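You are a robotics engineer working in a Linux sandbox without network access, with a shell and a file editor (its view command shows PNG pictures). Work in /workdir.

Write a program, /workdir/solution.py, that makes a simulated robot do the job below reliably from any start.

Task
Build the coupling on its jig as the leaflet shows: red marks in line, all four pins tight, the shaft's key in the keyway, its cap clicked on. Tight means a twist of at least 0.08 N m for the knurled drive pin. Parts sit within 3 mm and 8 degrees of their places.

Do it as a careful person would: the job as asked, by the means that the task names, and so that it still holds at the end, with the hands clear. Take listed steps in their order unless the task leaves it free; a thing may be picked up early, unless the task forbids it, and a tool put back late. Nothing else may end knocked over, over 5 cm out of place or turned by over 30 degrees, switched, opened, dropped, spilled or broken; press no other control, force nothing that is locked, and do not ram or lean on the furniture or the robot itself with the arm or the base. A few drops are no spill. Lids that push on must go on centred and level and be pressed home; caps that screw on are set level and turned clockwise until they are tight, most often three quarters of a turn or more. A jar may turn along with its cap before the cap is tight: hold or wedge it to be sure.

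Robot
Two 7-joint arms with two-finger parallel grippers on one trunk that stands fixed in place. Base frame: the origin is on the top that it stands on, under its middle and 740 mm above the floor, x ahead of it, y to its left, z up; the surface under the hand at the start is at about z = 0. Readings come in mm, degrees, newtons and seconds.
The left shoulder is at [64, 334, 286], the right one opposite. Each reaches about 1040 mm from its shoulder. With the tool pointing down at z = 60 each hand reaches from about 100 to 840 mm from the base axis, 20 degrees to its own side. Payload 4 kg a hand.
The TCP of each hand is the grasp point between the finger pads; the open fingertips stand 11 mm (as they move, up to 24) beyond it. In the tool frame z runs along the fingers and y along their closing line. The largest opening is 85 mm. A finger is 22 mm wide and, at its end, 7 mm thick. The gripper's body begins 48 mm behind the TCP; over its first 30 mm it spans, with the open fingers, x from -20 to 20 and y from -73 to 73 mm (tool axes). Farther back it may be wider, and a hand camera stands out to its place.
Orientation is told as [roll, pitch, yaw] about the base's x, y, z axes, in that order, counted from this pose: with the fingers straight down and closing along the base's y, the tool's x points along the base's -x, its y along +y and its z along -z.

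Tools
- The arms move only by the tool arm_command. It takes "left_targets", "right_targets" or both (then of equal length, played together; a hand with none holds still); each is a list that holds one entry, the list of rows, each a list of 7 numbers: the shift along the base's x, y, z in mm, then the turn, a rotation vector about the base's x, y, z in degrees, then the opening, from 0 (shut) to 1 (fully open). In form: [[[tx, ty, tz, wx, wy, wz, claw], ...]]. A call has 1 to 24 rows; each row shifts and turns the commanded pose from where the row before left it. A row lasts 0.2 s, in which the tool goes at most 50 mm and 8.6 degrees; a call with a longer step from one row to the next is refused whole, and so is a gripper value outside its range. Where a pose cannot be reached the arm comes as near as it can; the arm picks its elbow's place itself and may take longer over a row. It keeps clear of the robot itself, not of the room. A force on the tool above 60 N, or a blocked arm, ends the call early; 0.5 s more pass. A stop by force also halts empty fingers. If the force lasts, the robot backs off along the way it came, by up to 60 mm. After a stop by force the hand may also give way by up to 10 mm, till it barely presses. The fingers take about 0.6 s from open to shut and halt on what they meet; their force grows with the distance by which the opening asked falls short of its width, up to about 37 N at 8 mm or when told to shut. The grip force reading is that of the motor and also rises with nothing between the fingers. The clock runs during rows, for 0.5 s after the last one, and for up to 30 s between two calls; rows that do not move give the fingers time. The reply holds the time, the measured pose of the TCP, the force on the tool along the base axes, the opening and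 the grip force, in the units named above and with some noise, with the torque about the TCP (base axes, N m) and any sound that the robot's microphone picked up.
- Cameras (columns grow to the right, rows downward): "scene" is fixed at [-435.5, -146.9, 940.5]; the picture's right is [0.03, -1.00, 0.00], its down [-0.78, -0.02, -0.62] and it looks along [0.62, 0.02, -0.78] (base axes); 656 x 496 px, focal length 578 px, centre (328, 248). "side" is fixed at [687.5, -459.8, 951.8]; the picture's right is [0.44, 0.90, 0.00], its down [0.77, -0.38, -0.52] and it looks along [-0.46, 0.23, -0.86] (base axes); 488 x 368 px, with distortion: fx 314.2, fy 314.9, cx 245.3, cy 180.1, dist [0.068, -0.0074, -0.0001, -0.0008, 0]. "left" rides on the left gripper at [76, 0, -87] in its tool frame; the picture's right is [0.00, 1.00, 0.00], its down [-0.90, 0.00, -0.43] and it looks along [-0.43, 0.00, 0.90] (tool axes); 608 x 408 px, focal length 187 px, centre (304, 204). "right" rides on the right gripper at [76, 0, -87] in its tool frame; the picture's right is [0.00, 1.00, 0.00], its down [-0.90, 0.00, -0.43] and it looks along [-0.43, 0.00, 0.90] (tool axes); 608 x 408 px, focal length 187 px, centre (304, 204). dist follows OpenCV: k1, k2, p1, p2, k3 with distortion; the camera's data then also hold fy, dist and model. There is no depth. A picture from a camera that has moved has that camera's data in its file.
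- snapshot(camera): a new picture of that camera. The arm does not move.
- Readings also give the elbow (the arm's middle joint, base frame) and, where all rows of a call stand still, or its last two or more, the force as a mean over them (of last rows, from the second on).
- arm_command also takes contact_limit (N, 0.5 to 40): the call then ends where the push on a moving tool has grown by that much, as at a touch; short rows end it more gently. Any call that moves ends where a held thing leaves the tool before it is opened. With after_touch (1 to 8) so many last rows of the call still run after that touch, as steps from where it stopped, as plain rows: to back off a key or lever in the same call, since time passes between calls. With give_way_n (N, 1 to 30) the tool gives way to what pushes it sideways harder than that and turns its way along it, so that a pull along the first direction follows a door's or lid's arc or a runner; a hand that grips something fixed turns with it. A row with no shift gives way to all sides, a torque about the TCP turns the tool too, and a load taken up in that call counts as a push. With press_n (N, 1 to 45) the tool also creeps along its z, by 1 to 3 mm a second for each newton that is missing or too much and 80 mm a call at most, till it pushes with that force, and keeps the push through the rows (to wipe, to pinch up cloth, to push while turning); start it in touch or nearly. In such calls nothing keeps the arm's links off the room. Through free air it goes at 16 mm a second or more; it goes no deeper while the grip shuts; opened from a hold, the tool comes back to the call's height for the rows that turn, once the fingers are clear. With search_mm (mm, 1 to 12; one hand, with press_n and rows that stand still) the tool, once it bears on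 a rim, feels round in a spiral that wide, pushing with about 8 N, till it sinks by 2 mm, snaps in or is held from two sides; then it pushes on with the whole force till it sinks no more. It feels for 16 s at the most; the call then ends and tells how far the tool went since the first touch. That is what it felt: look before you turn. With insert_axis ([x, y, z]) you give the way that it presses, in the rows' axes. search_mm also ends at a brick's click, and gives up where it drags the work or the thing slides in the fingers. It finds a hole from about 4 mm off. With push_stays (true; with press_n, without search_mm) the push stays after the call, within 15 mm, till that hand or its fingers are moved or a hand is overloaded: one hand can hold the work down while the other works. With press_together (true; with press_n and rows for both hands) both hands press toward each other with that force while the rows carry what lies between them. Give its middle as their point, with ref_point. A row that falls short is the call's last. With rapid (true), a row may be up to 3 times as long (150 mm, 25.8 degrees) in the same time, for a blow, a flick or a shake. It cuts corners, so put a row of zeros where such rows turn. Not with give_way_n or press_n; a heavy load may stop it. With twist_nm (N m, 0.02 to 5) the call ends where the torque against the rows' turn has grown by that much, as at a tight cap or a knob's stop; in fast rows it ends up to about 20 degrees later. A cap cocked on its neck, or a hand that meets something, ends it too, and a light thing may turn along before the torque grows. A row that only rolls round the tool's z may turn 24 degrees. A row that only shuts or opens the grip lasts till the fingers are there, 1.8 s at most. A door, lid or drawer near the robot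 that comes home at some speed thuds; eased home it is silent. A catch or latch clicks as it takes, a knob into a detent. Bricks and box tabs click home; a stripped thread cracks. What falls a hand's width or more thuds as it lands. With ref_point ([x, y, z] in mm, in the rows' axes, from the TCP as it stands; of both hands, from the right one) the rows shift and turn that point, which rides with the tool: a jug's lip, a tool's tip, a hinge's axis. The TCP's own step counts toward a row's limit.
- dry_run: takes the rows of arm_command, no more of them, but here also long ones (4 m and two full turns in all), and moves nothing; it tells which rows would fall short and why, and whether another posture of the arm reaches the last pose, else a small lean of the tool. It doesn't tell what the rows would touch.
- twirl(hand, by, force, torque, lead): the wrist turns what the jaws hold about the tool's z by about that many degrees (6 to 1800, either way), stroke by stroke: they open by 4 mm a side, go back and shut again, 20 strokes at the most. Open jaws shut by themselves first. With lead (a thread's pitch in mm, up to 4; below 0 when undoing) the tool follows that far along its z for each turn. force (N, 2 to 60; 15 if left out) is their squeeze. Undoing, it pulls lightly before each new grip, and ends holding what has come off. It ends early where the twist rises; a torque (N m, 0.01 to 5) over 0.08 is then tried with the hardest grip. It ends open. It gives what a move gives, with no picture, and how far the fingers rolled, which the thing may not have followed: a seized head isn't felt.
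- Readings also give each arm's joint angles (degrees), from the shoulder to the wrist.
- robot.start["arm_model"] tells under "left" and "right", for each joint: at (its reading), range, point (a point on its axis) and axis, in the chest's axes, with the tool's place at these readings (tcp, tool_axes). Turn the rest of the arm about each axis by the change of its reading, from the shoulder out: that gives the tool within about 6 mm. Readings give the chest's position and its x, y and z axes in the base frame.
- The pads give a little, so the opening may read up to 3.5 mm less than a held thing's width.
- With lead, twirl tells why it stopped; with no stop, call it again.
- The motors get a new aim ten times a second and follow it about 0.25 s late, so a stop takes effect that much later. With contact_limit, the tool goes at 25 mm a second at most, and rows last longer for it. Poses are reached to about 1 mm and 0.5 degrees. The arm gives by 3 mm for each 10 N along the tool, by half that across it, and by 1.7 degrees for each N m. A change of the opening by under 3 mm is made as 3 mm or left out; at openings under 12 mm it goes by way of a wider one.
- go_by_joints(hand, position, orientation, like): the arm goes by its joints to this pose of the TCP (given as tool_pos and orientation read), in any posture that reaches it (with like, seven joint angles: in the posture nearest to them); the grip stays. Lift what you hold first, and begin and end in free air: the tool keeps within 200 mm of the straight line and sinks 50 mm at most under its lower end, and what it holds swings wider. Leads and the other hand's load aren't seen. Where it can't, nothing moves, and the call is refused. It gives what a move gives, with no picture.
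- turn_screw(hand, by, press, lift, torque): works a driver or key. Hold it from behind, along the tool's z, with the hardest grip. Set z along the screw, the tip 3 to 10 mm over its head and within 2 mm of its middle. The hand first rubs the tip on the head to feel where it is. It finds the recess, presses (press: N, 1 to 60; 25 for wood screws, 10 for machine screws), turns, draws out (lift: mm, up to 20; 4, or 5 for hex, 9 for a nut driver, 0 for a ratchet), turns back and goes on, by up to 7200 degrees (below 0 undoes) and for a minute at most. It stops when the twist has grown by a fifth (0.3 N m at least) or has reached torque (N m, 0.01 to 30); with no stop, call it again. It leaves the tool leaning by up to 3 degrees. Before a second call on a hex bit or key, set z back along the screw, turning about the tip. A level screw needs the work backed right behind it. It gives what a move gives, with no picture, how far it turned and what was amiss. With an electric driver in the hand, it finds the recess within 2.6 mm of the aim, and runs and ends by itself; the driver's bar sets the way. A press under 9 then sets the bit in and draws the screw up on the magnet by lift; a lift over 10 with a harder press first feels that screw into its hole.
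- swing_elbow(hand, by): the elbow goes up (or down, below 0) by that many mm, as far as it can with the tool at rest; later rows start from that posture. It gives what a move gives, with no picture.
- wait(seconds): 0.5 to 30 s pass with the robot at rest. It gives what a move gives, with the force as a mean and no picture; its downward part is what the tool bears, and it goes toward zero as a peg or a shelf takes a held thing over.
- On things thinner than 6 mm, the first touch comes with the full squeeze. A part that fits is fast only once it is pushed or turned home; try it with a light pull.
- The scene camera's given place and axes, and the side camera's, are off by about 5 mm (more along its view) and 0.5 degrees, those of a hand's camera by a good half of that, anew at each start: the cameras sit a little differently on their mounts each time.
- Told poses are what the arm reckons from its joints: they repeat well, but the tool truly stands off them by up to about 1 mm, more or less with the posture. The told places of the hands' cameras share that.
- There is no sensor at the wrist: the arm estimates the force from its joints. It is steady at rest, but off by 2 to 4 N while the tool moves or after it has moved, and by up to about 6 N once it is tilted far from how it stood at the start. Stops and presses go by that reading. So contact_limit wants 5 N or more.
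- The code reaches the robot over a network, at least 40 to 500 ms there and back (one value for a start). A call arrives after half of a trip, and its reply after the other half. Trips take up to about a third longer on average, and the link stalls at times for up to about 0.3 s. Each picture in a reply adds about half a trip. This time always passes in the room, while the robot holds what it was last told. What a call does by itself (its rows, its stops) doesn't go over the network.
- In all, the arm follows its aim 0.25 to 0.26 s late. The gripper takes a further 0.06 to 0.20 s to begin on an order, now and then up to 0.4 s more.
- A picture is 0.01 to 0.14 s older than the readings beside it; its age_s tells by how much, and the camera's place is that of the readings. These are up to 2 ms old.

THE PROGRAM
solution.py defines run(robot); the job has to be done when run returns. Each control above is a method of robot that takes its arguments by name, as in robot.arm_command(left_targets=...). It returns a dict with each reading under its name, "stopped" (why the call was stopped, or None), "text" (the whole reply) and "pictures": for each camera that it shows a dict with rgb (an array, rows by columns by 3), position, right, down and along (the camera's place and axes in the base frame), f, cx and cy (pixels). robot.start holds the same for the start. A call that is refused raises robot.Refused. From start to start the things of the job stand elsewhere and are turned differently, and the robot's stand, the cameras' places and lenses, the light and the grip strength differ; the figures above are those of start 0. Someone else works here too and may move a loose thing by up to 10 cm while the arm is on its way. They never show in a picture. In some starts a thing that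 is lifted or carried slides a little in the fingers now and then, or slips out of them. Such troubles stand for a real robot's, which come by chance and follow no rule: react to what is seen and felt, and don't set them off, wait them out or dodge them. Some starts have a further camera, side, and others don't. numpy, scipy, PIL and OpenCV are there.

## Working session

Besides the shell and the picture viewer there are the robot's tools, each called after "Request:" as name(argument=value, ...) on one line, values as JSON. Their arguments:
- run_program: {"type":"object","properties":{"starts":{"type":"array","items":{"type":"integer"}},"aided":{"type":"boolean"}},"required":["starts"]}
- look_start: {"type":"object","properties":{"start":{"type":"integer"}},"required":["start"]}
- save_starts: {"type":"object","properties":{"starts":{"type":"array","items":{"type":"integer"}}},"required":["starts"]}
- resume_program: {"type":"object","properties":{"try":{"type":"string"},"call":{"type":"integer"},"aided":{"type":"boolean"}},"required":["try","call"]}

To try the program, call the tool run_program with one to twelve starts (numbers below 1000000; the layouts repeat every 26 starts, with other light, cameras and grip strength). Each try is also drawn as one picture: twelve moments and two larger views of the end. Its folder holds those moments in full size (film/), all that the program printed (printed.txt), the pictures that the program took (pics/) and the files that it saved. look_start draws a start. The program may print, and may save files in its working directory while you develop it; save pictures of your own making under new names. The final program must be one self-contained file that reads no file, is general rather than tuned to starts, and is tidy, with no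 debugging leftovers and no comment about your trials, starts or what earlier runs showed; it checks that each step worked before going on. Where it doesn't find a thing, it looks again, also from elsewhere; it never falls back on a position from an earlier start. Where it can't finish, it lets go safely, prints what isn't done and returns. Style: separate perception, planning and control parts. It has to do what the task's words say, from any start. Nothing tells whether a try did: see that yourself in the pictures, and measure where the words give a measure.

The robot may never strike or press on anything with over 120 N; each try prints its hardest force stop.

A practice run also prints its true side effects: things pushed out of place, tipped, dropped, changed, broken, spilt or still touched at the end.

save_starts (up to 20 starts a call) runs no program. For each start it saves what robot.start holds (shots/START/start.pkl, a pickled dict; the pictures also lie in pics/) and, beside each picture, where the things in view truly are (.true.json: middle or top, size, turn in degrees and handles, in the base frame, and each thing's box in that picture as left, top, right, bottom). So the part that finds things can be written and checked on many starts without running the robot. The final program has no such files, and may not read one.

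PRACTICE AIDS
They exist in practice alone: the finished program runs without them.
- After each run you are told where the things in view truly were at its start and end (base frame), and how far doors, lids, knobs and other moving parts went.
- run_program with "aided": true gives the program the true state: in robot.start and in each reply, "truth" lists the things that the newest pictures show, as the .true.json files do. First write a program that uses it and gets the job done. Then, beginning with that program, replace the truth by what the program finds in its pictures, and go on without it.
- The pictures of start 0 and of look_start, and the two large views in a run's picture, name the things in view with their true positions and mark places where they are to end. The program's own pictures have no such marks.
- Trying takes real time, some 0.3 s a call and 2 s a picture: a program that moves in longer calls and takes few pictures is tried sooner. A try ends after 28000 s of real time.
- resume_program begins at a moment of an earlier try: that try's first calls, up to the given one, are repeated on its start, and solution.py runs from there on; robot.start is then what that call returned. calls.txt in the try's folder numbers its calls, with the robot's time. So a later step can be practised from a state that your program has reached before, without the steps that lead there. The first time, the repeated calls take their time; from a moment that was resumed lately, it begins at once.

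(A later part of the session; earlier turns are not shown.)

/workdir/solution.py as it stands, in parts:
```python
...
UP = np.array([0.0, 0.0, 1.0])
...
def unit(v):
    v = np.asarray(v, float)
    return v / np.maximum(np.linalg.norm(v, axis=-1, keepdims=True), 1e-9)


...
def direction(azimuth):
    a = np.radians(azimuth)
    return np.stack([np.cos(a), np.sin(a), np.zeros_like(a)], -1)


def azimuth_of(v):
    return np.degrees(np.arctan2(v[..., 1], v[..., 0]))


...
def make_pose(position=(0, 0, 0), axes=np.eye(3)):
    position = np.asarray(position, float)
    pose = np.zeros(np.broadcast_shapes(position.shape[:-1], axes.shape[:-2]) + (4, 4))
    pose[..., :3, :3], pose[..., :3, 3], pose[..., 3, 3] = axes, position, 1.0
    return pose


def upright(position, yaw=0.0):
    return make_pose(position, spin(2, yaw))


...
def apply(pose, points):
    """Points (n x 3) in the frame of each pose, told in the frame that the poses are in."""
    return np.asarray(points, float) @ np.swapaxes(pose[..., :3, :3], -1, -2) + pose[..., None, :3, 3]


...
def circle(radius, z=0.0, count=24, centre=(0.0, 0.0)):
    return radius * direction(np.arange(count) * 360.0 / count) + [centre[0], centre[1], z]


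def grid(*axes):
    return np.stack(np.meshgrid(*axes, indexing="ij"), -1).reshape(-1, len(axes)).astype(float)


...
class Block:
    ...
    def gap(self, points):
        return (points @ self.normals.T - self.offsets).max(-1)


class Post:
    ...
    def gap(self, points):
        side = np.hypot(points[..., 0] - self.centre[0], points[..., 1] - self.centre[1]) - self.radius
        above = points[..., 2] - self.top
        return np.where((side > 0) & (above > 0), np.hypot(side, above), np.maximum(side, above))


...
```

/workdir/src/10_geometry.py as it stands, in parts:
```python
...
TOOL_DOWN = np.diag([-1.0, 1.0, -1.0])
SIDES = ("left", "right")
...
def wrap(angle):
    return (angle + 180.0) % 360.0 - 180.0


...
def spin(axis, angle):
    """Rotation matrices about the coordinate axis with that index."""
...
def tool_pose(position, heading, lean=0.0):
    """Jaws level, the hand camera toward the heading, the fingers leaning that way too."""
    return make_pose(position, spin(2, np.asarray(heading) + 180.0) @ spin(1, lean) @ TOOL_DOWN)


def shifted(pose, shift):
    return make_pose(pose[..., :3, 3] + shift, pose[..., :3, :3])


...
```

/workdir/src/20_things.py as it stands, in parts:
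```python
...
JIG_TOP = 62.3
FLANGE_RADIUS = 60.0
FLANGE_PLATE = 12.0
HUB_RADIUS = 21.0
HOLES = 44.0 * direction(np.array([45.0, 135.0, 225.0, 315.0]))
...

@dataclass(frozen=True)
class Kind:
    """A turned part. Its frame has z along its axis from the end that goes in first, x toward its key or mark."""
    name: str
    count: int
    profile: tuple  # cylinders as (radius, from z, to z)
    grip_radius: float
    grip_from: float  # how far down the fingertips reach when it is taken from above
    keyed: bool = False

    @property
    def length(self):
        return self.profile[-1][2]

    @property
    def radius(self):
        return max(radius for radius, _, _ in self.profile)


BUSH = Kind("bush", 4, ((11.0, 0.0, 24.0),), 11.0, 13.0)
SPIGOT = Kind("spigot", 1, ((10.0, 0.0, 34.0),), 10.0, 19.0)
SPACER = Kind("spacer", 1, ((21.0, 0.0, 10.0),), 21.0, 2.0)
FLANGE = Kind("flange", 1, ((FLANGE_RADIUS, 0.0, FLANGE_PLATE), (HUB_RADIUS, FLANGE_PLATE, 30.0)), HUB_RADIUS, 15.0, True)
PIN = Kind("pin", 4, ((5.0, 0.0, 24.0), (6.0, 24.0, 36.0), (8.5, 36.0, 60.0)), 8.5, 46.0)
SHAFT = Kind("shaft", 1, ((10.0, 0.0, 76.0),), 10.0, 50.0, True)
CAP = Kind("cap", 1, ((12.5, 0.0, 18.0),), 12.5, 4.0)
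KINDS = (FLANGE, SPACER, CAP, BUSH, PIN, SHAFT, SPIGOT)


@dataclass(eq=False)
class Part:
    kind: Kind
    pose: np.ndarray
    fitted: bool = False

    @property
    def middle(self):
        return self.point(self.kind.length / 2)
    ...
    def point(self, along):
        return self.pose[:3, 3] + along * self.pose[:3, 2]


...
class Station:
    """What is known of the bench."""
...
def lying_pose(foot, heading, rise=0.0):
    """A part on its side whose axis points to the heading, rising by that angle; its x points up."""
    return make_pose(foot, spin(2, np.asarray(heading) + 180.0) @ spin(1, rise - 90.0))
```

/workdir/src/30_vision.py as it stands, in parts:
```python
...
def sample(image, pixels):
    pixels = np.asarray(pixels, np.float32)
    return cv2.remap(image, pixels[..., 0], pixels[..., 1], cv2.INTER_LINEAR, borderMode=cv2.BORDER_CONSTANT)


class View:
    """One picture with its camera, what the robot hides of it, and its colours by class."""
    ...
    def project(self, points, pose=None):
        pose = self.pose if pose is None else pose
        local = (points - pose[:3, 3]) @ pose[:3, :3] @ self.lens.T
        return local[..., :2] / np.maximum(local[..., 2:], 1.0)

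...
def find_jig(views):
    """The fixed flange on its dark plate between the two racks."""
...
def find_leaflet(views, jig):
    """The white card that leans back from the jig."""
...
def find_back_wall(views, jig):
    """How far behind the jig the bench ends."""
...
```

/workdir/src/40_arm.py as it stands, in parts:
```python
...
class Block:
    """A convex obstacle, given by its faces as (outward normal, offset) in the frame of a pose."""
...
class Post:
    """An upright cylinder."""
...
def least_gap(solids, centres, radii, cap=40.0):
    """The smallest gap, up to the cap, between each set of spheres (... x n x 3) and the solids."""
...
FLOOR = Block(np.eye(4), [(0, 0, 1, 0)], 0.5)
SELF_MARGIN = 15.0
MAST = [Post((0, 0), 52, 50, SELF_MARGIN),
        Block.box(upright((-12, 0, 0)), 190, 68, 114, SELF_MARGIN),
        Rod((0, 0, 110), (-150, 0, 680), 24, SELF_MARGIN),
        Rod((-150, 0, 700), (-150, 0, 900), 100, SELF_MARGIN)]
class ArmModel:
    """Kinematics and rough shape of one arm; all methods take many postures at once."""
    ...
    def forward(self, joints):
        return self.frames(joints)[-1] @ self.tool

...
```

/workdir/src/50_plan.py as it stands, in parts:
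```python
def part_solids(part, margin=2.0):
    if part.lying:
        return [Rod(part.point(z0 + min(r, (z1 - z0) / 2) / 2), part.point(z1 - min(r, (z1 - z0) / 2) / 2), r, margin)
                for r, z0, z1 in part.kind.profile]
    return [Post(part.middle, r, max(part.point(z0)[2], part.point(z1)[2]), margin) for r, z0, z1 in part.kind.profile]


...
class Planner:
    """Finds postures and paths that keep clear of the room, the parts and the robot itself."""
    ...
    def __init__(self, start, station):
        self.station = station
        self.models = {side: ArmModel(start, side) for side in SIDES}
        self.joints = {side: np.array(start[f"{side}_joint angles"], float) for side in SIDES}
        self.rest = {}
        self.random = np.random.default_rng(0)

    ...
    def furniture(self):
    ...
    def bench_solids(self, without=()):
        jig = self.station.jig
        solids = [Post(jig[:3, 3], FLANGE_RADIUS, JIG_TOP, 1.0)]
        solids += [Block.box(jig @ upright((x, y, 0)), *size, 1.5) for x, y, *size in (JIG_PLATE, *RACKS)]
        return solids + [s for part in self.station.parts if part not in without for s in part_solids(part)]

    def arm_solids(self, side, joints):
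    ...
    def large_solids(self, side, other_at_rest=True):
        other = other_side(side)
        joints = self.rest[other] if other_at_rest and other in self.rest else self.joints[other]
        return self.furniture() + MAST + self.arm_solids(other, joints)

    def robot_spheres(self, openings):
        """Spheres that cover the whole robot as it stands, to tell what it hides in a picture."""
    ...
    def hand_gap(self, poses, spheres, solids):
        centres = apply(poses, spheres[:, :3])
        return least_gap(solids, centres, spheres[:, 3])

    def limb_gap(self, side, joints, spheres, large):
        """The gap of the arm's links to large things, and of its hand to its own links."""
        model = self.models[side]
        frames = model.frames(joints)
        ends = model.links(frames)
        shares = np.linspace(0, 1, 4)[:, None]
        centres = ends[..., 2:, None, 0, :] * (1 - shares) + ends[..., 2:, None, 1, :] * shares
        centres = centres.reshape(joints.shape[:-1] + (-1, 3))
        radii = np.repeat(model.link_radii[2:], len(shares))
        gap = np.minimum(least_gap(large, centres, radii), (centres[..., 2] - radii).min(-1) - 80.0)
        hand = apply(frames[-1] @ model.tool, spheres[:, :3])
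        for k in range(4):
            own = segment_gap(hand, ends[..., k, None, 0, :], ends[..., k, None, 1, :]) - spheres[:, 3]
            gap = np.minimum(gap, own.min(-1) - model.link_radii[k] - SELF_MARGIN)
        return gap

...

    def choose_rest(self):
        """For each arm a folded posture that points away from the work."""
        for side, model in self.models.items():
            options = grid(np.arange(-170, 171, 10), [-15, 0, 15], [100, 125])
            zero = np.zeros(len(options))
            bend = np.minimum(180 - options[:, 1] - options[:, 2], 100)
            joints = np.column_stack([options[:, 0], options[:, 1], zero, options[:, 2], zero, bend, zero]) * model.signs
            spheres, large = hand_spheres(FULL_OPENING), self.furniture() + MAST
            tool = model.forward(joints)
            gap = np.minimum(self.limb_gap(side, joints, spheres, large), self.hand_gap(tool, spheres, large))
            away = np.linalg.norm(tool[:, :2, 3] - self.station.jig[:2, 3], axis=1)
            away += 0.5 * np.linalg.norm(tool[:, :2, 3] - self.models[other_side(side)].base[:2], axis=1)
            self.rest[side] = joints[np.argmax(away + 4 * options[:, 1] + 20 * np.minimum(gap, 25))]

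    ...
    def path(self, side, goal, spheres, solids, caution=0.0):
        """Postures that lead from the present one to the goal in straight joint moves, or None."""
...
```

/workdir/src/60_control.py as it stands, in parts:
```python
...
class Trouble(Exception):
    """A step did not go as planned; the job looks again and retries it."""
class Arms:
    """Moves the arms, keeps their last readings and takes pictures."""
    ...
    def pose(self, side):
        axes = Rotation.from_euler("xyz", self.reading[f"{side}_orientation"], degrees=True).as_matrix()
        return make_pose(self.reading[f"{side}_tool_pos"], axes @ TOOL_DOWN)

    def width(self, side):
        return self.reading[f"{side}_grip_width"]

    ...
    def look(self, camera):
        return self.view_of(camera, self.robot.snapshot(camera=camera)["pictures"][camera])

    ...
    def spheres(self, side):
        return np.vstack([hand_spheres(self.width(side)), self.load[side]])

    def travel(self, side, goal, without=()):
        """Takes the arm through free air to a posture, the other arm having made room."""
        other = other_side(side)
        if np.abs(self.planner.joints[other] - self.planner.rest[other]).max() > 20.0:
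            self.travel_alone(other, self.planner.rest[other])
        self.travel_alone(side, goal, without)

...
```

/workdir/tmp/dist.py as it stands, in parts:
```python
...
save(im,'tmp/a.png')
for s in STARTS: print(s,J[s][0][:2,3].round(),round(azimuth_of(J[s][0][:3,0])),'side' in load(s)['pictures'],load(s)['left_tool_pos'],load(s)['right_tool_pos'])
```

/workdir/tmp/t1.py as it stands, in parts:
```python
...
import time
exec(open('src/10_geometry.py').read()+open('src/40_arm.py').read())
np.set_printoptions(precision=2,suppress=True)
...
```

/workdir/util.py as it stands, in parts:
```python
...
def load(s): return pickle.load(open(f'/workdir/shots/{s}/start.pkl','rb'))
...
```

```bash
cd /workdir; python3 - <<'E'
import re
p='src/20_things.py';s=open(p).read()
a=s.index('@dataclass(frozen=True)');b=s.index('@dataclass(eq=False)')
s=s[:a]+'''@dataclass(frozen=True)
class Kind:
    """A turned part. Its frame has z along its axis from the end that goes in first, x toward its key or mark."""
    name: str
    count: int
    profile: tuple  # cylinders as (radius, from z, to z)
    mouths: tuple = ()  # the rims of its holes as (radius, z, x, y)
    grip_radius: float = 0.0
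    grip_from: float = 0.0  # how far down the fingertips reach when it is taken from above
    keyed: bool = False

    @property
    def length(self):
        return self.profile[-1][2]

    @property
    def radius(self):
        return max(radius for radius, _, _ in self.profile)


def bolt_circle(radius, z):
    return tuple((radius, z, x, y) for x, y, _ in HOLES)


JIG = Kind("jig", 1, ((FLANGE_RADIUS, JIG_TOP - 0.5, JIG_TOP),), (*bolt_circle(12.0, JIG_TOP), (10.6, JIG_TOP, 0, 0)))
BUSH = Kind("bush", 4, ((11.0, 0.0, 24.0),), ((5.3, 24.0, 0, 0),), 11.0, 13.0)
SPIGOT = Kind("spigot", 1, ((10.0, 0.0, 34.0),), (), 10.0, 19.0)
SPACER = Kind("spacer", 1, ((21.0, 0.0, 10.0),), ((10.6, 10.0, 0, 0),), 21.0, 2.0)
FLANGE = Kind("flange", 1, ((FLANGE_RADIUS, 0.0, FLANGE_PLATE), (HUB_RADIUS, FLANGE_PLATE, 30.0)),
              (*bolt_circle(7.0, FLANGE_PLATE), (11.0, 30.0, 0, 0)), HUB_RADIUS, 15.0, True)
PIN = Kind("pin", 4, ((5.0, 0.0, 24.0), (6.0, 24.0, 36.0), (8.5, 36.0, 60.0)), (), 8.5, 46.0)
SHAFT = Kind("shaft", 1, ((10.0, 0.0, 76.0),), (), 10.0, 50.0, True)
CAP = Kind("cap", 1, ((12.5, 0.0, 18.0),), (), 12.5, 4.0)
KINDS = (FLANGE, SPACER, CAP, BUSH, PIN, SHAFT, SPIGOT)


'''+s[b:]
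open(p,'w').write(s)
E
cat > src/35_edges.py <<'E'


def outline(kind, eye):
    """Points and tangents, in the thing's frame, of the rims and silhouettes that an eye sees of it."""
    points, tangents = [], []
    for radius, z, x, y in [(r, z, 0, 0) for r, *ends in kind.profile for z in ends] + list(kind.mouths):
        count = int(np.clip(3 * radius, 20, 110))
        points.append(circle(radius, z, count, (x, y)))
        tangents.append(np.cross(UP, circle(1.0, 0.0, count)))
    distance = np.hypot(*eye[:2])
    for radius, z0, z1 in kind.profile:
        if distance > radius + 1.0:
            feet = radius * direction(azimuth_of(eye) + np.degrees(np.arccos(radius / distance)) * np.array([-1, 1]))
            points.append((feet[:, None] + np.arange(z0 + 1.0, z1, 1.5)[:, None] * UP).reshape(-1, 3))
            tangents.append(np.broadcast_to(UP, points[-1].shape))
    points, tangents = np.vstack(points), np.vstack(tangents)
    rays = sight_lines(points, eye)
    seen = np.ones(len(points), bool)
    for radius, z0, z1 in kind.profile:
        seen &= ~((np.hypot(rays[..., 0], rays[..., 1]) < radius - 0.1) & (rays[..., 2] > z0) & (rays[..., 2] < z1 - 0.05)).any(-1)
    return points[seen], tangents[seen]


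def sight_lines(points, eye):
    return points[:, None] + np.geomspace(0.4, 110.0, 30)[:, None] * unit(eye - points)[:, None]


class Edges:
    """The edges that a thing should show in one view, and where the picture has them."""

    def __init__(self, view, kind, pose, solids):
        self.view = view
        eye = view.pose[:3, 3]
        points, tangents = outline(kind, apply(np.linalg.inv(pose), [eye])[0])
        places = apply(pose, points)
        seen = sample(view.visible, view.project(places)[None])[0] > 0.9
        for solid in solids:
            seen &= (solid.gap(sight_lines(places, eye)[:, 16:]) > 0).all(-1)
        self.points = points[seen]
        along = view.project(apply(pose, self.points + 0.1 * tangents[seen])) - self.pixels(pose)
        self.normals = unit(along)[:, ::-1] * [1, -1]
        self.found, self.weights = self.pixels(pose), np.zeros(len(self.points))

    def pixels(self, pose, camera=None):
        return self.view.project(apply(pose, self.points), camera)

    def _contrast(self, pixels):
        ahead, behind = (cv2.remap(self.view.rgb, *np.moveaxis(np.float32(pixels + half * self.normals), -1, 0),
                                   cv2.INTER_CUBIC) for half in (0.5, -0.5))
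        return np.linalg.norm(ahead - behind, axis=-1)

    def strength(self, poses):
        """For each pose, how much contrast the picture has across the edges."""
        return np.tanh(self._contrast(self.pixels(poses)) / 30.0).sum(-1)

    def measure(self, pose, reach):
        """Finds the strongest edge within so many pixels of each point."""
        offsets = np.arange(-reach, reach + 0.01, 0.125)
        pixels = self.pixels(pose) + offsets[:, None, None] * self.normals
        contrast = self._contrast(pixels)
        best = contrast.argmax(0)
        self.found = pixels[best, np.arange(len(best))]
        self.weights = np.clip(contrast.max(0) / 30.0, 0.0, 1.0) * (best > 0) * (best < len(offsets) - 1)

    def misses(self, pose, camera=None):
        return ((self.pixels(pose, camera) - self.found) * self.normals).sum(-1) * self.weights


def slid(pose, moves, pivot):
    """The pose shifted and turned on the level by each move (x, y, yaw)."""
    moves = np.asarray(moves, float)
    return upright(pivot + moves * [1, 1, 0], moves[..., 2]) @ upright(-pivot) @ pose


def fit_edges(views, kind, pose, solids, spread=4.0, turn=0.0):
    """Slides a thing until its edges lie on those in the pictures. Gives the share that do, and the pose."""
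    def edges_at(pose):
        return [e for e in (Edges(view, kind, pose, solids) for view in views) if len(e.points) > 10]

    pivot = apply(pose, [(0, 0, kind.length / 2)])[0]
    edges = edges_at(pose)
    if not edges:
        return 0.0, pose
    shifts = np.linspace(-spread, spread, 2 * int(spread) + 1)
    poses = slid(pose, grid(shifts, shifts, np.linspace(-turn, turn, 2 * int(turn / 2.5) + 1)), pivot)
    pose = poses[np.argmax(sum(e.strength(poses) for e in edges))]
    stiffness = np.array([0.01, 0.01, 0.01 if turn else 100.0])
    for reach in (2.0, 1.5, 1.25):
        edges = edges_at(pose) or edges
        for e in edges:
            e.measure(pose, reach)
        move = least_squares(lambda m: np.concatenate([e.misses(slid(pose, m, pivot)) for e in edges] + [stiffness * m]),
                             np.zeros(3), loss="cauchy", f_scale=0.4).x
        pose = slid(pose, move, pivot)
    return np.concatenate([(np.abs(e.misses(pose)) < 0.5) & (e.weights > 0.3) for e in edges]).mean(), pose


def camera_offset(numbers):
    return make_pose(numbers[:3], Rotation.from_rotvec(numbers[3:6], degrees=True).as_matrix())


def calibrate_camera(views, jig):
    """How a hand camera sits off its told place, from views of the jig. Gives that, the jig and the misfit."""
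    pivot = jig[:3, 3]
    poses = [fit_edges([view], JIG, jig, [], 18.0, 3.0)[1] for view in views]
    numbers = np.zeros(9)
    for reach in (1.5, 2.0, 1.5):
        edges = [Edges(view, JIG, pose, []) for view, pose in zip(views, poses)]
        edges = [(e, pose) for e, pose in zip(edges, poses) if len(e.points) > 10]
        for e, pose in edges:
            e.measure(pose, reach)

        def misses(n):
            return np.concatenate([e.misses(slid(jig, n[6:], pivot), e.view.told @ camera_offset(n)) for e, _ in edges]
                                  + [n[:3] / 3.0, n[3:6] / 0.3])

        for scale in (3.0, 0.4):
            numbers = least_squares(misses, numbers, loss="cauchy", f_scale=scale).x
        poses = [slid(jig, numbers[6:], pivot)] * len(views)
        for view in views:
            view.pose = view.told @ camera_offset(numbers)
    matched = (np.abs(misses(numbers)[:-6]) < 0.6) & (np.concatenate([e.weights for e, _ in edges]) > 0.3)
    return camera_offset(numbers), poses[0], matched.mean()
E
cat > build.sh <<'E'
#!/bin/bash
# usage: build.sh [extra files...]
cd /workdir; cat src/[0-8]*.py "$@" > solution.py
E
chmod +x build.sh
cat > tmp/lib.py <<'E'
import sys,glob,time; sys.path.insert(0,'/workdir')
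from util import *
for _f in sorted(glob.glob('/workdir/src/[0-8]*.py')): exec(compile(open(_f).read(),_f,'exec'))
np.set_printoptions(precision=2,suppress=True,linewidth=170)
E
cat > tmp/t3.py <<'E'
exec(open('/workdir/tmp/lib.py').read())
o=pickle.load(open('runs/005_start0/out.pkl','rb'))
V=[View('left',o[k][1],np.zeros((0,4))) for k in range(8)]
J=pickle.load(open('tmp/jigs.pkl','rb'))[0][0]
for idx in (range(8),range(6),[0,1,2,3],[0,2,5],[0,1,2,5,6]):
    for v in V: v.pose=v.told
    t=time.time();fix,jig,q=calibrate_camera([V[k] for k in idx],J)
    print(fix[:3,3],Rotation.from_matrix(fix[:3,:3]).as_rotvec(degrees=True),jig[:3,3],azimuth_of(jig[:3,0]),q,time.time()-t)
    for v in V: v.pose=v.told@fix
    print('   ',[(fit_edges([v],JIG,jig,[],3,2)[1][:2,3]-jig[:2,3]).round(1).tolist() for v in V])
E
python3 tmp/t3.py
```

```text
[4.93 0.98 6.46] [0.02 0.23 0.51] [ 261.7  -190.74    0.  ] -135.27520269780362 0.793168880455408 1.746882677078247
    [[0.1, -0.0], [-0.1, -0.0], [0.0, 0.0], [0.1, 0.2], [-0.2, 0.0], [-0.2, -0.0], [0.3, -0.3], [0.5, -0.5]]
[5.27 1.1  6.49] [0.03 0.01 0.99] [ 261.66 -190.63    0.  ] -135.79600552551338 0.8409552845528455 1.2828278541564941
    [[0.2, -0.0], [-0.0, -0.0], [-0.0, 0.0], [0.0, 0.1], [-0.2, -0.0], [-0.2, -0.0], [0.1, -0.5], [-0.2, -0.9]]
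[4.51 1.05 6.46] [0.05 0.48 0.01] [ 261.75 -190.8     0.  ] -134.71364881263435 0.8312597200622084 0.833756685256958
    [[0.1, -0.1], [-0.1, -0.0], [-0.0, 0.0], [0.0, 0.1], [-0.2, -0.0], [-0.2, -0.1], [0.5, -0.3], [1.1, -0.3]]
[4.95 0.57 6.31] [-0.1   0.33  0.02] [ 261.79 -190.83    0.  ] -134.76615611767483 0.8245436105476673 0.6702690124511719
    [[0.0, 0.0], [-0.2, -0.1], [0.0, 0.0], [0.0, 0.2], [-0.5, -0.0], [-0.0, -0.0], [0.3, -0.3], [1.0, -0.4]]
[5.01 0.78 6.38] [-0.03  0.24  0.3 ] [ 261.73 -190.85    0.  ] -135.10603969891164 0.7998776009791921 1.0306382179260254
    [[0.0, 0.1], [-0.1, -0.0], [0.0, 0.1], [0.0, 0.3], [-0.4, 0.1], [-0.0, -0.0], [0.3, -0.3], [0.6, -0.4]]
```

```bash
cd /workdir; python3 - <<'E'
p='src/50_plan.py';s=open(p).read()
s=s.replace('''        return solids + [s for part in self.station.parts if part not in without for s in part_solids(part)]
''','''        if not self.station.parts:
            return solids + [Block(np.eye(4), [(0, 0, 1, SHAFT.length)], 4.0)]
        return solids + [s for part in self.station.parts if part not in without for s in part_solids(part)]
''')
s=s.replace('''    def choose_rest(self):''','''    def viewpoint(self, side, target, aim, spheres, heading=None, lean=0.0):
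        """The best pose from which the target lies at the aim, a point of the tool frame; or None."""
        options = grid(np.arange(0, 360, 15), np.arange(-45, 61, 15))
        poses = tool_pose((0, 0, 0), *options.T)
        poses[:, :3, 3] = target - apply(poses, [aim])[:, 0]
        costs = ((options[:, 1] - lean) / 20) ** 2
        if heading is not None:
            costs += (wrap(options[:, 0] - heading) / 30) ** 2
        eyes = apply(poses, [self.camera_place[side]])
        lines = eyes + np.linspace(0, 0.95, 12)[:, None] * (target - eyes)
        blockers = [self.furniture()[0], *MAST, *(Post(m.base, 47, 330, 10.0) for m in self.models.values())]
        costs += 6.0 * (least_gap(blockers, lines, np.zeros(12)) < -5)
        ways = self.reach(side, poses[:, None], [spheres], self.bench_solids() + [HEADROOM], costs, limit=12)
        return ways[0] if ways else None

    def choose_rest(self):''')
s=s.replace('''        self.rest = {}
''','''        self.camera_place = {side: apply(np.linalg.inv(self.models[side].forward(self.joints[side])),
                                         [start["pictures"][side]["position"]])[0] for side in SIDES}
        self.rest = {}
''')
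s=s.replace('''        if not self.station.parts:
            return solids + [Block(np.eye(4), [(0, 0, 1, SHAFT.length)], 4.0)]
''','''        if not self.station.parts:
            return solids + [HEADROOM]
''')
open(p,'w').write(s)
p='src/40_arm.py';s=open(p).read()
s=s.replace('''SELF_MARGIN = 15.0''','''HEADROOM = Block(np.eye(4), [(0, 0, 1, SHAFT.length)], 4.0)  # no loose part stands higher
SELF_MARGIN = 15.0''')
open(p,'w').write(s)
E
cat > src/70_look.py <<'E'


class Eyes:
    """Carries the hand cameras about and keeps what is known of the station up to date."""

    SURVEY = grid([-110, 130], [-400, -140, 120, 380], [0])

    def __init__(self, arms):
        self.arms, self.planner, self.station = arms, arms.planner, arms.planner.station
        self.calibrated = set()

    def find_station(self):
        """Finds the jig, the leaflet and the wall; the hands turn to look about if that is needed."""
        arms, station = self.arms, self.station
        views = [arms.view_of(camera, picture) for camera, picture in arms.reading["pictures"].items()]
        for turns in range(4):
            jig_score, jig = find_jig(views)
            leaflet_score, leaflet = find_leaflet(views, jig)
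            if min(jig_score, leaflet_score) > (0.45 if turns < 2 else 0.25):
                station.jig, station.leaflet, station.wall = jig, leaflet, find_back_wall(views, jig)
                return
            for side in SIDES:
                roll = self.planner.joints[side][6] * self.planner.models[side].signs[6]
                if turns == 0:
                    arms.move(side, shifted(arms.pose(side), 40 * UP))
                    self.sweep = getattr(self, "sweep", {}) | {side: np.sign(roll)}
                pose = arms.pose(side)
                arms.move(side, make_pose(pose[:3, 3], spin(2, 80 * self.sweep[side]) @ pose[:3, :3]))
                views.append(arms.look(side))
        raise Trouble("the jig was not found")

    def look_from(self, way):
        self.arms.travel(way.side, way.joints)
        return self.arms.look(way.side)

    def calibrate(self, side):
        """Finds how the hand camera truly sits, by looking at the jig from all round."""
        top, views = self.station.jig[:3, 3] + JIG_TOP * UP, []
        heading = azimuth_of(self.arms.pose(side)[:3, 0])
        turn = np.sign(self.planner.joints[side][6] * self.planner.models[side].signs[6])
        for k, (distance, lean) in enumerate([(220, 0), (85, 0), (85, 0), (85, 0), (85, 0), (85, 45), (85, -30)]):
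            way = self.planner.viewpoint(side, top, (0, 0, distance), self.arms.spheres(side),
                                         heading + 90 * turn * min(max(k - 1, 0), 3), lean)
            if way:
                views.append(self.look_from(way))
        fix, jig, match = calibrate_camera(views, self.station.jig)
        print(side, 'calibration', fix[:3, 3].round(1), Rotation.from_matrix(fix[:3, :3]).as_rotvec(degrees=True).round(2), jig[:2, 3].round(1), azimuth_of(jig[:3, 0]).round(1), match, len(views))
        if len(views) < 3 or match < 0.4:
            raise Trouble(f"the {side} camera did not make out the jig")
        self.arms.camera_fix[side], self.station.jig = fix, jig
        self.calibrated.add(side)
        return views

    def survey(self):
        """Both arms look over their share of the bench."""
        jig = self.station.jig
        targets = apply(jig, self.SURVEY)
        distance = {side: np.linalg.norm(model.base - jig[:3, 3]) for side, model in self.planner.models.items()}
        sides = sorted(SIDES, key=distance.get)
        shares, views = {side: [] for side in SIDES}, []
        for target in targets:
            ways = [self.planner.viewpoint(side, target, (35, 0, 230), self.arms.spheres(side)) for side in sides]
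            if any(ways):
                shares[min(filter(None, ways), key=lambda way: way.cost).side].append(target)
        for side in sides:
            if side not in self.calibrated:
                views += self.calibrate(side)
            while shares[side]:
                here = self.arms.pose(side)[:3, 3]
                shares[side].sort(key=lambda target: -np.linalg.norm(target - here))
                views.append(self.look_from(self.planner.viewpoint(side, shares[side].pop(), (35, 0, 230), self.arms.spheres(side))))
        return views
E
cat > tmp/collect.py <<'E'

import pickle, time, traceback
def run(robot):
    station=Station();planner=Planner(robot.start,station);arms=Arms(robot,planner);eyes=Eyes(arms)
    out=[];tag=['start']
    orig=arms.view_of
    def view_of(camera,picture):
        out.append((tag[0],camera,picture,planner.robot_spheres({side: arms.width(side) for side in SIDES}),dict(planner.joints)))
        return orig(camera,picture)
    arms.view_of=view_of
    oc=arms.call
    def call(control,**a):
        t=arms.reading['time_s']
        try: r=oc(control,**a)
        except robot.Refused as e:
            print('REFUSED',control,a,e,planner.joints);raise
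        if control=='go_by_joints':
            d=np.abs(np.array(r[a['hand']+'_joint angles'])-a['like']).max()
            if d>6 or r['stopped']: print('go',a['hand'],'off like',d.round(1),r['stopped'],np.round(a['like']),r[a['hand']+'_joint angles'])
        return r
    arms.call=call
    T=[];t0=time.process_time()
    try:
        eyes.find_station();planner.choose_rest();print('rest',planner.rest,time.process_time()-t0)
        tag[0]='survey';eyes.survey();print('surveyed',arms.reading['time_s'],time.process_time()-t0)
        for r in [robot.snapshot(camera=c) for c in robot.start['pictures']]+[robot.start]:
            for t in r['truth']:
                if not any(o['name']==t['name'] and np.linalg.norm(np.subtract(o['centre'],t['centre']))<5 for o in T): T.append(t)
        todo=[]
        for t in T:
            if t['name'] in('leaflet','buffer box','coupling carton'): continue
            c=np.array(t['centre']);pin=t['name'].endswith('pin')
            for k in range(3 if 'shaft'==t['name'][-5:] else 1):
                h=t['yaw']+180 if pin else (k*120 if 'shaft'==t['name'][-5:] else None)
                ws=[planner.viewpoint(s,c,(0,0,130 if pin else 100),arms.spheres(s),h,45 if pin else 0) for s in SIDES]
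                if any(ws): todo.append((min(filter(None,ws),key=lambda w:w.cost),t))
                else: print('no view',t)
        for w,t in sorted(todo,key=lambda a:a[0].side):
            tag[0]=t;eyes.look_from(w)
    except Exception: print(traceback.format_exc())
    print('end',arms.reading['time_s'],time.process_time()-t0)
    pickle.dump((out,station.jig,station.leaflet,station.wall,arms.camera_fix,T),open('out.pkl','wb'))
E
./build.sh tmp/collect.py; python3 -c "import solution"
```

```text
(no output)
```

Request:
run_program(starts=[0,14], aided=true)

```text
start 0: the program ran to its end; ended at 0 s after 0 calls; force stops 0; side effects: none; picture: runs/006_start0/film.png
truly, at the start (base frame, mm): buffer bush middle [101.0, -235.0, 12.0], turned 129.0 degrees; buffer bush middle [178.0, -277.0, 12.0], turned 96.0 degrees; buffer bush middle [496.0, -204.0, 12.0], turned 83.0 degrees; buffer bush middle [475.0, -379.0, 12.0], turned -118.0 degrees; centring spigot middle [11.0, -179.0, 17.0], turned 35.0 degrees; bronze spacer middle [243.0, -33.0, 5.0], turned -54.0 degrees; coupling flange middle [-4.0, 194.0, 15.0], turned 73.0 degrees; keyed shaft middle [180.0, -47.0, 38.0], turned 50.0 degrees; shaft cap middle [184.0, 48.0, 9.0], turned 22.0 degrees; knurled drive pin middle [438.0, -160.0, 9.0], turned 92.0 degrees; knurled drive pin middle [190.0, -140.0, 15.0], turned 111.0 degrees; knurled drive pin middle [529.0, -483.0, 9.0], turned 51.0 degrees; knurled drive pin middle [360.0, -299.0, 9.0], turned 156.0 degrees; leaflet middle [531.0, -36.0, 133.0], turned -43.0 degrees
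truly, at the end (base frame, mm): buffer bush middle [101.0, -235.0, 12.0], turned 129.0 degrees; buffer bush middle [178.0, -277.0, 12.0], turned 96.0 degrees; buffer bush middle [496.0, -204.0, 12.0], turned 83.0 degrees; buffer bush middle [475.0, -379.0, 12.0], turned -118.0 degrees; centring spigot middle [11.0, -179.0, 17.0], turned 35.0 degrees; bronze spacer middle [243.0, -33.0, 5.0], turned -54.0 degrees; coupling flange middle [-4.0, 194.0, 15.0], turned 73.0 degrees; keyed shaft middle [180.0, -47.0, 38.0], turned 50.0 degrees; shaft cap middle [184.0, 48.0, 9.0], turned 22.0 degrees; knurled drive pin middle [438.0, -160.0, 9.0], turned 92.0 degrees; knurled drive pin middle [190.0, -140.0, 15.0], turned 111.0 degrees; knurled drive pin middle [529.0, -483.0, 9.0], turned 51.0 degrees; knurled drive pin middle [360.0, -299.0, 9.0], turned 156.0 degrees; leaflet middle [531.0, -36.0, 133.0], turned -43.0 degrees
rest {'left': array([-120.,   15.,    0.,  100.,    0.,   65.,    0.]), 'right': array([-120.,   15.,   -0.,  100.,   -0.,   65.,   -0.])} 0.7208867109999999
Traceback (most recent call last):
  File "solution.py", line 1138, in run
    tag[0]='survey';eyes.survey();print('surveyed',arms.reading['time_s'],time.process_time()-t0)
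                    ~~~~~~~~~~~^^
  File "solution.py", line 1108, in survey
    views += self.calibrate(side)
             ~~~~~~~~~~~~~~^^^^^^
  File "solution.py", line 1086, in calibrate
    views.append(self.look_from(way))
                 ~~~~~~~~~~~~~~^^^^^
  File "solution.py", line 1074, in look_from
    self.arms.travel(way.side, way.joints)
    ~~~~~~~~~~~~~~~~^^^^^^^^^^^^^^^^^^^^^^
  File "solution.py", line 1020, in travel
    self.travel_alone(other, self.planner.rest[other])
    ~~~~~~~~~~~~~~~~~^^^^^^^^^^^^^^^^^^^^^^^^^^^^^^^^^
  File "solution.py", line 1026, in travel_alone
    path = self.planner.path(side, goal, self.spheres(side), self.planner.bench_solids(without), caution)
  File "solution.py", line 902, in path
    if clear(start[None], goal)[0]:
       ~~~~~^^^^^^^^^^^^^^^^^^^
  File "solution.py", line 896, in clear
    gap, place = gaps(a[ok, None] + shares[:, None] * (b - a)[ok, None])
                 ~~~~^^^^^^^^^^^^^^^^^^^^^^^^^^^^^^^^^^^^^^^^^^^^^^^^^^^
  File "solution.py", line 886, in gaps
    gap = np.minimum(self.hand_gap(tool, spheres, everything), self.limb_gap(side, joints, spheres, large))
                                                               ~~~~~~~~~~~~~^^^^^^^^^^^^^^^^^^^^^^^^^^^^^^
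  File "solution.py", line 787, in limb_gap
    centres = centres.reshape(joints.shape[:-1] + (-1, 3))
ValueError: cannot reshape array of size 0 into shape (0,21,newaxis,3)

end 0.0 1.4237358249999998

start 14: the program ran to its end; ended at 27 s after 10 calls; force stops 0; side effects: none; picture: runs/006_start14/film.png
truly, at the start (base frame, mm): buffer bush middle [163.0, -23.0, 12.0], turned -126.0 degrees; buffer bush middle [-58.0, 129.0, 12.0], turned 112.0 degrees; buffer bush middle [42.0, 123.0, 12.0], turned -156.0 degrees; buffer bush middle [242.0, 14.0, 12.0], turned 31.0 degrees; centring spigot middle [264.0, 377.0, 17.0], turned -177.0 degrees; bronze spacer middle [296.0, 242.0, 5.0], turned 166.0 degrees; coupling flange middle [10.0, 555.0, 15.0], turned 71.0 degrees; keyed shaft middle [-65.0, 341.0, 38.0], turned -156.0 degrees; shaft cap middle [275.0, 332.0, 9.0], turned 51.0 degrees; knurled drive pin middle [6.0, 203.0, 9.0], turned 107.0 degrees; knurled drive pin middle [219.0, -69.0, 9.0], turned 53.0 degrees; knurled drive pin middle [277.0, 105.0, 9.0], turned -46.0 degrees; knurled drive pin middle [138.0, -152.0, 9.0], turned 75.0 degrees; buffer box middle [550.0, 640.0, 26.0], turned -82.0 degrees; leaflet middle [472.0, 219.0, 133.0], turned -83.0 degrees
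truly, at the end (base frame, mm): buffer bush middle [163.0, -23.0, 12.0], turned -126.0 degrees; buffer bush middle [-58.0, 129.0, 12.0], turned 112.0 degrees; buffer bush middle [42.0, 123.0, 12.0], turned -156.0 degrees; buffer bush middle [242.0, 14.0, 12.0], turned 31.0 degrees; centring spigot middle [264.0, 377.0, 17.0], turned -177.0 degrees; bronze spacer middle [296.0, 242.0, 5.0], turned 166.0 degrees; coupling flange middle [10.0, 555.0, 15.0], turned 71.0 degrees; keyed shaft middle [-65.0, 341.0, 38.0], turned -156.0 degrees; shaft cap middle [275.0, 332.0, 9.0], turned 51.0 degrees; knurled drive pin middle [6.0, 203.0, 9.0], turned 107.0 degrees; knurled drive pin middle [219.0, -69.0, 9.0], turned 53.0 degrees; knurled drive pin middle [277.0, 105.0, 9.0], turned -46.0 degrees; knurled drive pin middle [138.0, -152.0, 9.0], turned 75.0 degrees; buffer box middle [550.0, 640.0, 26.0], turned -82.0 degrees; leaflet middle [472.0, 219.0, 133.0], turned -83.0 degrees
rest {'left': array([-110.,   15.,    0.,  100.,    0.,   65.,    0.]), 'right': array([-100.,   15.,   -0.,  100.,   -0.,   65.,   -0.])} 2.421997954
Traceback (most recent call last):
  File "solution.py", line 1138, in run
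    tag[0]='survey';eyes.survey();print('surveyed',arms.reading['time_s'],time.process_time()-t0)
                    ~~~~~~~~~~~^^
  File "solution.py", line 1108, in survey
    views += self.calibrate(side)
             ~~~~~~~~~~~~~~^^^^^^
  File "solution.py", line 1086, in calibrate
    views.append(self.look_from(way))
                 ~~~~~~~~~~~~~~^^^^^
  File "solution.py", line 1074, in look_from
    self.arms.travel(way.side, way.joints)
    ~~~~~~~~~~~~~~~~^^^^^^^^^^^^^^^^^^^^^^
  File "solution.py", line 1020, in travel
    self.travel_alone(other, self.planner.rest[other])
    ~~~~~~~~~~~~~~~~~^^^^^^^^^^^^^^^^^^^^^^^^^^^^^^^^^
  File "solution.py", line 1026, in travel_alone
    path = self.planner.path(side, goal, self.spheres(side), self.planner.bench_solids(without), caution)
  File "solution.py", line 902, in path
    if clear(start[None], goal)[0]:
       ~~~~~^^^^^^^^^^^^^^^^^^^
  File "solution.py", line 896, in clear
    gap, place = gaps(a[ok, None] + shares[:, None] * (b - a)[ok, None])
                 ~~~~^^^^^^^^^^^^^^^^^^^^^^^^^^^^^^^^^^^^^^^^^^^^^^^^^^^
  File "solution.py", line 886, in gaps
    gap = np.minimum(self.hand_gap(tool, spheres, everything), self.limb_gap(side, joints, spheres, large))
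                                                               ~~~~~~~~~~~~~^^^^^^^^^^^^^^^^^^^^^^^^^^^^^^
  File "solution.py", line 787, in limb_gap
    centres = centres.reshape(joints.shape[:-1] + (-1, 3))
ValueError: cannot reshape array of size 0 into shape (0,21,newaxis,3)

end 25.6 3.108764589
```

```bash
cd /workdir; python3 - <<'E'
p='src/50_plan.py';s=open(p).read()
s=s.replace("centres = centres.reshape(joints.shape[:-1] + (-1, 3))\n        radii = np.repeat(model.link_radii[2:], len(shares))","radii = np.repeat(model.link_radii[2:], len(shares))\n        centres = centres.reshape(joints.shape[:-1] + (len(radii), 3))")
open(p,'w').write(s)
E
cat > tmp/fake.py <<'E'
exec(open('/workdir/tmp/lib.py').read())
JIGS=pickle.load(open('/workdir/tmp/jigs.pkl','rb'))
NAMES={'buffer bush':BUSH,'centring spigot':SPIGOT,'bronze spacer':SPACER,'coupling flange':FLANGE,'keyed shaft':SHAFT,'shaft cap':CAP,'knurled drive pin':PIN}
def true_parts(T):
    out=[]
    for t in T:
        k=NAMES.get(t['name'])
        if not k: continue
        c=np.array(t['centre'],float)
        if t['tilt']>45:
            P=lying_pose(c,t['yaw'],90-t['tilt']);P[:3,3]-=P[:3,2]*k.length/2
            if t['tilt']==90:P[2,3]=k.radius
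        else: P=upright(c-UP*k.length/2,t['yaw']-90)
        out.append(Part(k,P))
    return out
class Fake:
    class Refused(Exception): pass
    def __init__(s,n):
        s.start=load(n);s.r=dict(s.start);s.m={k:ArmModel(s.start,k) for k in SIDES};s.calls=0
    def set(s,side,q):
        T=s.m[side].forward(q);s.r=dict(s.r)
        s.r[side+'_joint angles']=q.tolist();s.r[side+'_tool_pos']=T[:3,3].tolist();s.r[side+'_orientation']=Rotation.from_matrix(T[:3,:3]@TOOL_DOWN).as_euler('xyz',degrees=True).tolist();s.calls+=1
        return s.r
    def go_by_joints(s,hand,position,orientation,like):
        s.r['time_s']+=1.2+np.abs(np.subtract(like,s.r[hand+'_joint angles'])).max()/20
        return s.set(hand,np.array(like))
def world(n):
    R=Fake(n);st=Station();st.jig,st.leaflet=JIGS[n];st.wall=528.
    pl=Planner(R.start,st);ar=Arms(R,pl);pl.choose_rest();return R,st,pl,ar
E
cat > tmp/t4.py <<'E'
exec(open('/workdir/tmp/fake.py').read())
for n in (map(int,sys.argv[1:]) if sys.argv[1:] else STARTS):
    if n==14: continue
    R,st,pl,ar=world(n);ey=Eyes(ar);t=time.time()
    log=[]
    def look(c):
        P=ar.pose(c);log.append((c[0],round(azimuth_of(P[:3,1])+90),round(np.degrees(np.arcsin(P[2,0])))))
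    ar.look=look
    calibrate_camera=lambda v,j:(np.eye(4),j,1.)
    import builtins;print=lambda *a:None
    try: ey.survey();err=''
    except Trouble as e: err=e
    print=builtins.print
    print(n,err,R.calls,round(R.r['time_s']),'%.1f'%(time.time()-t),' '.join('%s%d/%d'%l for l in log))
E
python3 tmp/t4.py
```

```text
0 no clear way for the left arm 0 0 1.7 
1 no clear way for the left arm 16 79 3.6 l180/0 l180/0 l90/0 l0/0 l270/0 l240/45 l270/-30 l-60/-30 l15/-30
2  35 150 7.1 l180/0 l180/0 l90/0 l0/0 l270/0 l240/45 l270/-30 l255/15 l-30/0 l-45/0 r-90/0 r270/0 r270/0 r270/0 r270/0 r270/30 r270/-30 r0/0 r105/0 r90/15 r60/0 r-75/0
3 no clear way for the left arm 0 0 1.5 
4  35 154 6.6 r180/0 r180/0 r270/0 r0/0 r90/-15 r105/45 r90/-30 r-30/0 r255/0 r195/0 r135/0 l90/0 l90/0 l90/0 l90/0 l90/0 l90/15 l90/-30 l0/0 l-45/0 l195/15 l195/0
5 no clear way for the left arm 0 0 1.5 
6  35 137 5.0 l165/0 l165/15 l90/0 l0/-15 l270/-15 l-90/45 l270/-30 l45/0 l105/0 l150/0 l210/0 r270/0 r270/0 r270/0 r270/0 r270/0 r-60/15 r270/-30 r0/0 r45/0 r135/15 r150/0
7  34 151 8.8 r180/0 r180/0 r270/0 r0/0 r90/0 r105/45 r90/-30 r-30/0 r255/0 r195/0 r120/0 l90/0 l90/0 l90/0 l90/0 l90/0 l90/15 l90/-30 l0/0 l-45/0 l195/15 l195/0
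8  34 148 3.8 r180/0 r180/0 r270/0 r0/-15 r90/-15 r105/45 r90/-30 r60/0 r0/0 r0/0 r165/0 l90/0 l90/0 l90/0 l90/0 l90/0 l90/15 l90/-30 l0/0 l-45/0 l30/-30 l105/0
9 no clear way for the left arm 0 0 1.6 
10 no clear way for the left arm 0 0 1.4 
11  36 153 6.4 l180/0 l180/15 l90/15 l0/-15 l270/-15 l255/45 l-90/-30 l255/0 l270/0 l-45/0 l60/-45 l180/0 r270/0 r270/0 r270/0 r270/0 r270/0 r270/15 r270/-30 r0/0 r45/0 r-45/0
12 no clear way for the left arm 0 0 1.7 
13 no clear way for the left arm 0 0 1.7 
15  34 159 4.4 r180/0 r180/0 r-90/0 r0/0 r90/-15 r120/45 r90/-30 r135/0 r105/0 r60/0 r165/15 l90/0 l90/0 l90/0 l90/0 l90/0 l90/15 l90/-30 l0/0 l255/0 l75/-30 l75/0
16 no clear way for the left arm 0 0 1.5 
17  32 131 5.8 l180/0 l180/0 l270/0 l0/0 l90/0 l90/45 l60/-30 l90/0 l120/0 l195/15 l60/-15 r-90/0 r270/0 r270/0 r270/0 r270/0 r270/30 r270/-30 r0/0 r120/0 r105/15 r150/0
18 no clear way for the left arm 0 0 1.6 
20  30 121 2.8 l180/0 l180/0 l270/0 l0/0 l90/0 l90/45 l75/-15 l45/0 l105/0 l180/15 l270/15 r255/0 r255/0 r255/0 r255/0 r255/0 r-90/30 r255/-15 r-45/0 r-45/0 r60/0 r-75/0
21 no clear way for the left arm 0 0 1.6 
22  41 165 8.6 l180/0 l180/15 l105/15 l0/-15 l-90/-15 l225/45 l270/-30 l210/-30 l75/0 l135/0 l270/0 l225/0 r240/0 r255/0 r255/0 r255/0 r255/0 r225/30 r255/-30 r90/-15 r45/0 r75/0
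23 no clear way for the left arm 0 0 1.6 
24  33 149 4.0 l180/0 l180/0 l90/0 l0/0 l270/0 l255/45 l270/-30 l30/0 l105/0 l180/0 l240/0 r270/0 r270/0 r270/0 r270/0 r270/0 r270/15 r-90/-30 r0/0 r45/0 r150/15 r150/0
25 no clear way for the left arm 0 0 1.6 
```

```bash
cd /workdir; cat > tmp/t5.py <<'E'
exec(open('/workdir/tmp/fake.py').read())
for n in (0,3,5):
    R,st,pl,ar=world(n);side='left';m=pl.models[side];sp=ar.spheres(side)
    large=pl.large_solids(side,False)
    for a in np.linspace(0,1,11):
        q=pl.joints[side]*(1-a)+a*pl.rest[side];T=m.forward(q[None])
        print(n,q.round(),T[0,:3,3].round(),apply(np.linalg.inv(st.jig),T[:,:3,3]).round(),[round(float(pl.hand_gap(T,sp,[s])[0])) for s in large[:7]],pl.limb_gap(side,q[None],sp,large))
    print(apply(np.linalg.inv(st.jig),[m.base]))
E
python3 tmp/t5.py
```

```text
0 [ 42.  32.  -0.  51.   0.  96. 138.] [459. -30. 366.] [[-259.   22.  366.]] [40, 40, 40, 40, 40, 40, 40] [40.]
0 [ 26.  31.  -0.  56.   0.  93. 124.] [535. 100. 356.] [[-405.  -16.  356.]] [40, 20, 40, 40, 40, 40, 40] [23.45]
0 [  9.  29.  -0.  61.   0.  90. 110.] [570. 243. 345.] [[-531.  -93.  345.]] [40, -106, 40, 40, 40, 40, 40] [-99.98]
0 [-7. 27. -0. 66.  0. 87. 97.] [562. 387. 334.] [[-628. -200.  334.]] [40, -197, 40, 40, 40, 40, 40] [-192.7]
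0 [-23.  25.  -0.  71.   0.  84.  83.] [515. 520. 322.] [[-688. -327.  322.]] [40, -272, 40, 40, 40, 40, 40] [-247.92]
0 [-39.  24.  -0.  76.   0.  81.  69.] [433. 630. 311.] [[-708. -463.  311.]] [40, -293, 40, 40, 40, 40, 40] [-262.55]
0 [-55.  22.  -0.  81.   0.  78.  55.] [326. 710. 299.] [[-689. -596.  299.]] [40, -288, 40, 40, 40, 40, 40] [-244.32]
0 [-71.  20.  -0.  85.   0.  74.  41.] [204. 754. 286.] [[-634. -713.  286.]] [40, -251, 40, 40, 40, 40, 40] [-194.31]
0 [-88.  18.  -0.  90.   0.  71.  28.] [ 79. 760. 274.] [[-550. -805.  274.]] [40, -167, 40, 40, 40, 40, 40] [-114.9]
0 [-104.   17.   -0.   95.    0.   68.   14.] [-37. 731. 262.] [[-447. -867.  262.]] [40, -46, 40, 40, 40, 40, 40] [-15.09]
0 [-120.   15.    0.  100.    0.   65.    0.] [-136.  672.  250.] [[-335. -895.  250.]] [40, 40, 40, 40, 40, 40, 40] [40.]
[[-232.  -514.7    0. ]]
3 [ 42.  33.  -1.  49.   1.  98. 137.] [458. -38. 372.] [[-241.  -79.  372.]] [40, 40, 40, 40, 40, 40, 40] [40.]
3 [ 27.  31.  -1.  54.   1.  95. 123.] [532.  84. 361.] [[-379. -115.  361.]] [40, 40, 40, 40, 40, 40, 40] [40.]
3 [ 12.  30.  -1.  59.   0.  91. 110.] [570. 219. 350.] [[-500. -186.  350.]] [40, -75, 40, 40, 40, 40, 40] [-69.01]
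3 [-4. 28. -1. 64.  0. 88. 96.] [569. 356. 338.] [[-595. -286.  338.]] [40, -163, 40, 40, 40, 40, 40] [-160.23]
3 [-19.  26.  -1.  69.   0.  85.  82.] [532. 485. 326.] [[-657. -404.  326.]] [40, -241, 40, 40, 40, 40, 40] [-218.27]
3 [-34.  24.  -1.  74.   0.  81.  69.] [463. 596. 314.] [[-684. -532.  314.]] [40, -270, 40, 40, 40, 40, 40] [-240.]
3 [-49.  22.  -0.  80.   0.  78.  55.] [368. 681. 301.] [[-675. -659.  301.]] [40, -271, 40, 40, 40, 40, 40] [-228.74]
3 [-64.  20.  -0.  85.   0.  75.  41.] [257. 735. 289.] [[-633. -775.  289.]] [40, -247, 40, 40, 40, 40, 40] [-191.44]
3 [-80.  19.  -0.  90.   0.  72.  27.] [140. 755. 276.] [[-563. -870.  276.]] [40, -182, 40, 40, 40, 40, 40] [-125.84]
3 [-95.  17.  -0.  95.   0.  68.  14.] [ 27. 743. 263.] [[-473. -940.  263.]] [40, -76, 40, 40, 40, 40, 40] [-39.16]
3 [-110.   15.    0.  100.    0.   65.    0.] [-74. 700. 250.] [[-371. -980.  250.]] [40, 40, 40, 40, 40, 40, 40] [40.]
[[-209.61 -620.42    0.  ]]
5 [ 42.  34.  -2.  48.   1.  98. 137.] [458. -40. 372.] [[-246.  -68.  372.]] [40, 40, 40, 40, 40, 40, 40] [40.]
5 [ 27.  32.  -2.  54.   1.  95. 123.] [533.  82. 361.] [[-385. -103.  361.]] [40, 40, 40, 40, 40, 40, 40] [40.]
5 [ 12.  30.  -1.  59.   1.  91. 109.] [571. 217. 350.] [[-507. -174.  350.]] [40, -82, 40, 40, 40, 40, 40] [-75.55]
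5 [-4. 28. -1. 64.  1. 88. 96.] [571. 355. 338.] [[-602. -274.  338.]] [40, -170, 40, 40, 40, 40, 40] [-167.48]
5 [-19.  26.  -1.  69.   1.  85.  82.] [534. 485. 326.] [[-665. -393.  326.]] [40, -249, 40, 40, 40, 40, 40] [-226.14]
5 [-34.  24.  -1.  74.   0.  82.  68.] [464. 596. 314.] [[-693. -521.  314.]] [40, -278, 40, 40, 40, 40, 40] [-248.33]
5 [-49.  22.  -1.  79.   0.  78.  55.] [369. 681. 301.] [[-684. -648.  301.]] [40, -280, 40, 40, 40, 40, 40] [-237.11]
5 [-64.  21.  -1.  85.   0.  75.  41.] [258. 735. 289.] [[-641. -764.  289.]] [40, -256, 40, 40, 40, 40, 40] [-199.84]
5 [-80.  19.  -0.  90.   0.  72.  27.] [141. 756. 276.] [[-571. -860.  276.]] [40, -190, 40, 40, 40, 40, 40] [-134.06]
5 [-95.  17.  -0.  95.   0.  68.  14.] [ 28. 743. 263.] [[-480. -930.  263.]] [40, -84, 40, 40, 40, 40, 40] [-47.06]
5 [-110.   15.    0.  100.    0.   65.    0.] [-73. 701. 250.] [[-379. -970.  250.]] [40, 36, 40, 40, 40, 40, 40] [40.]
[[-217.14 -610.51    0.  ]]
```

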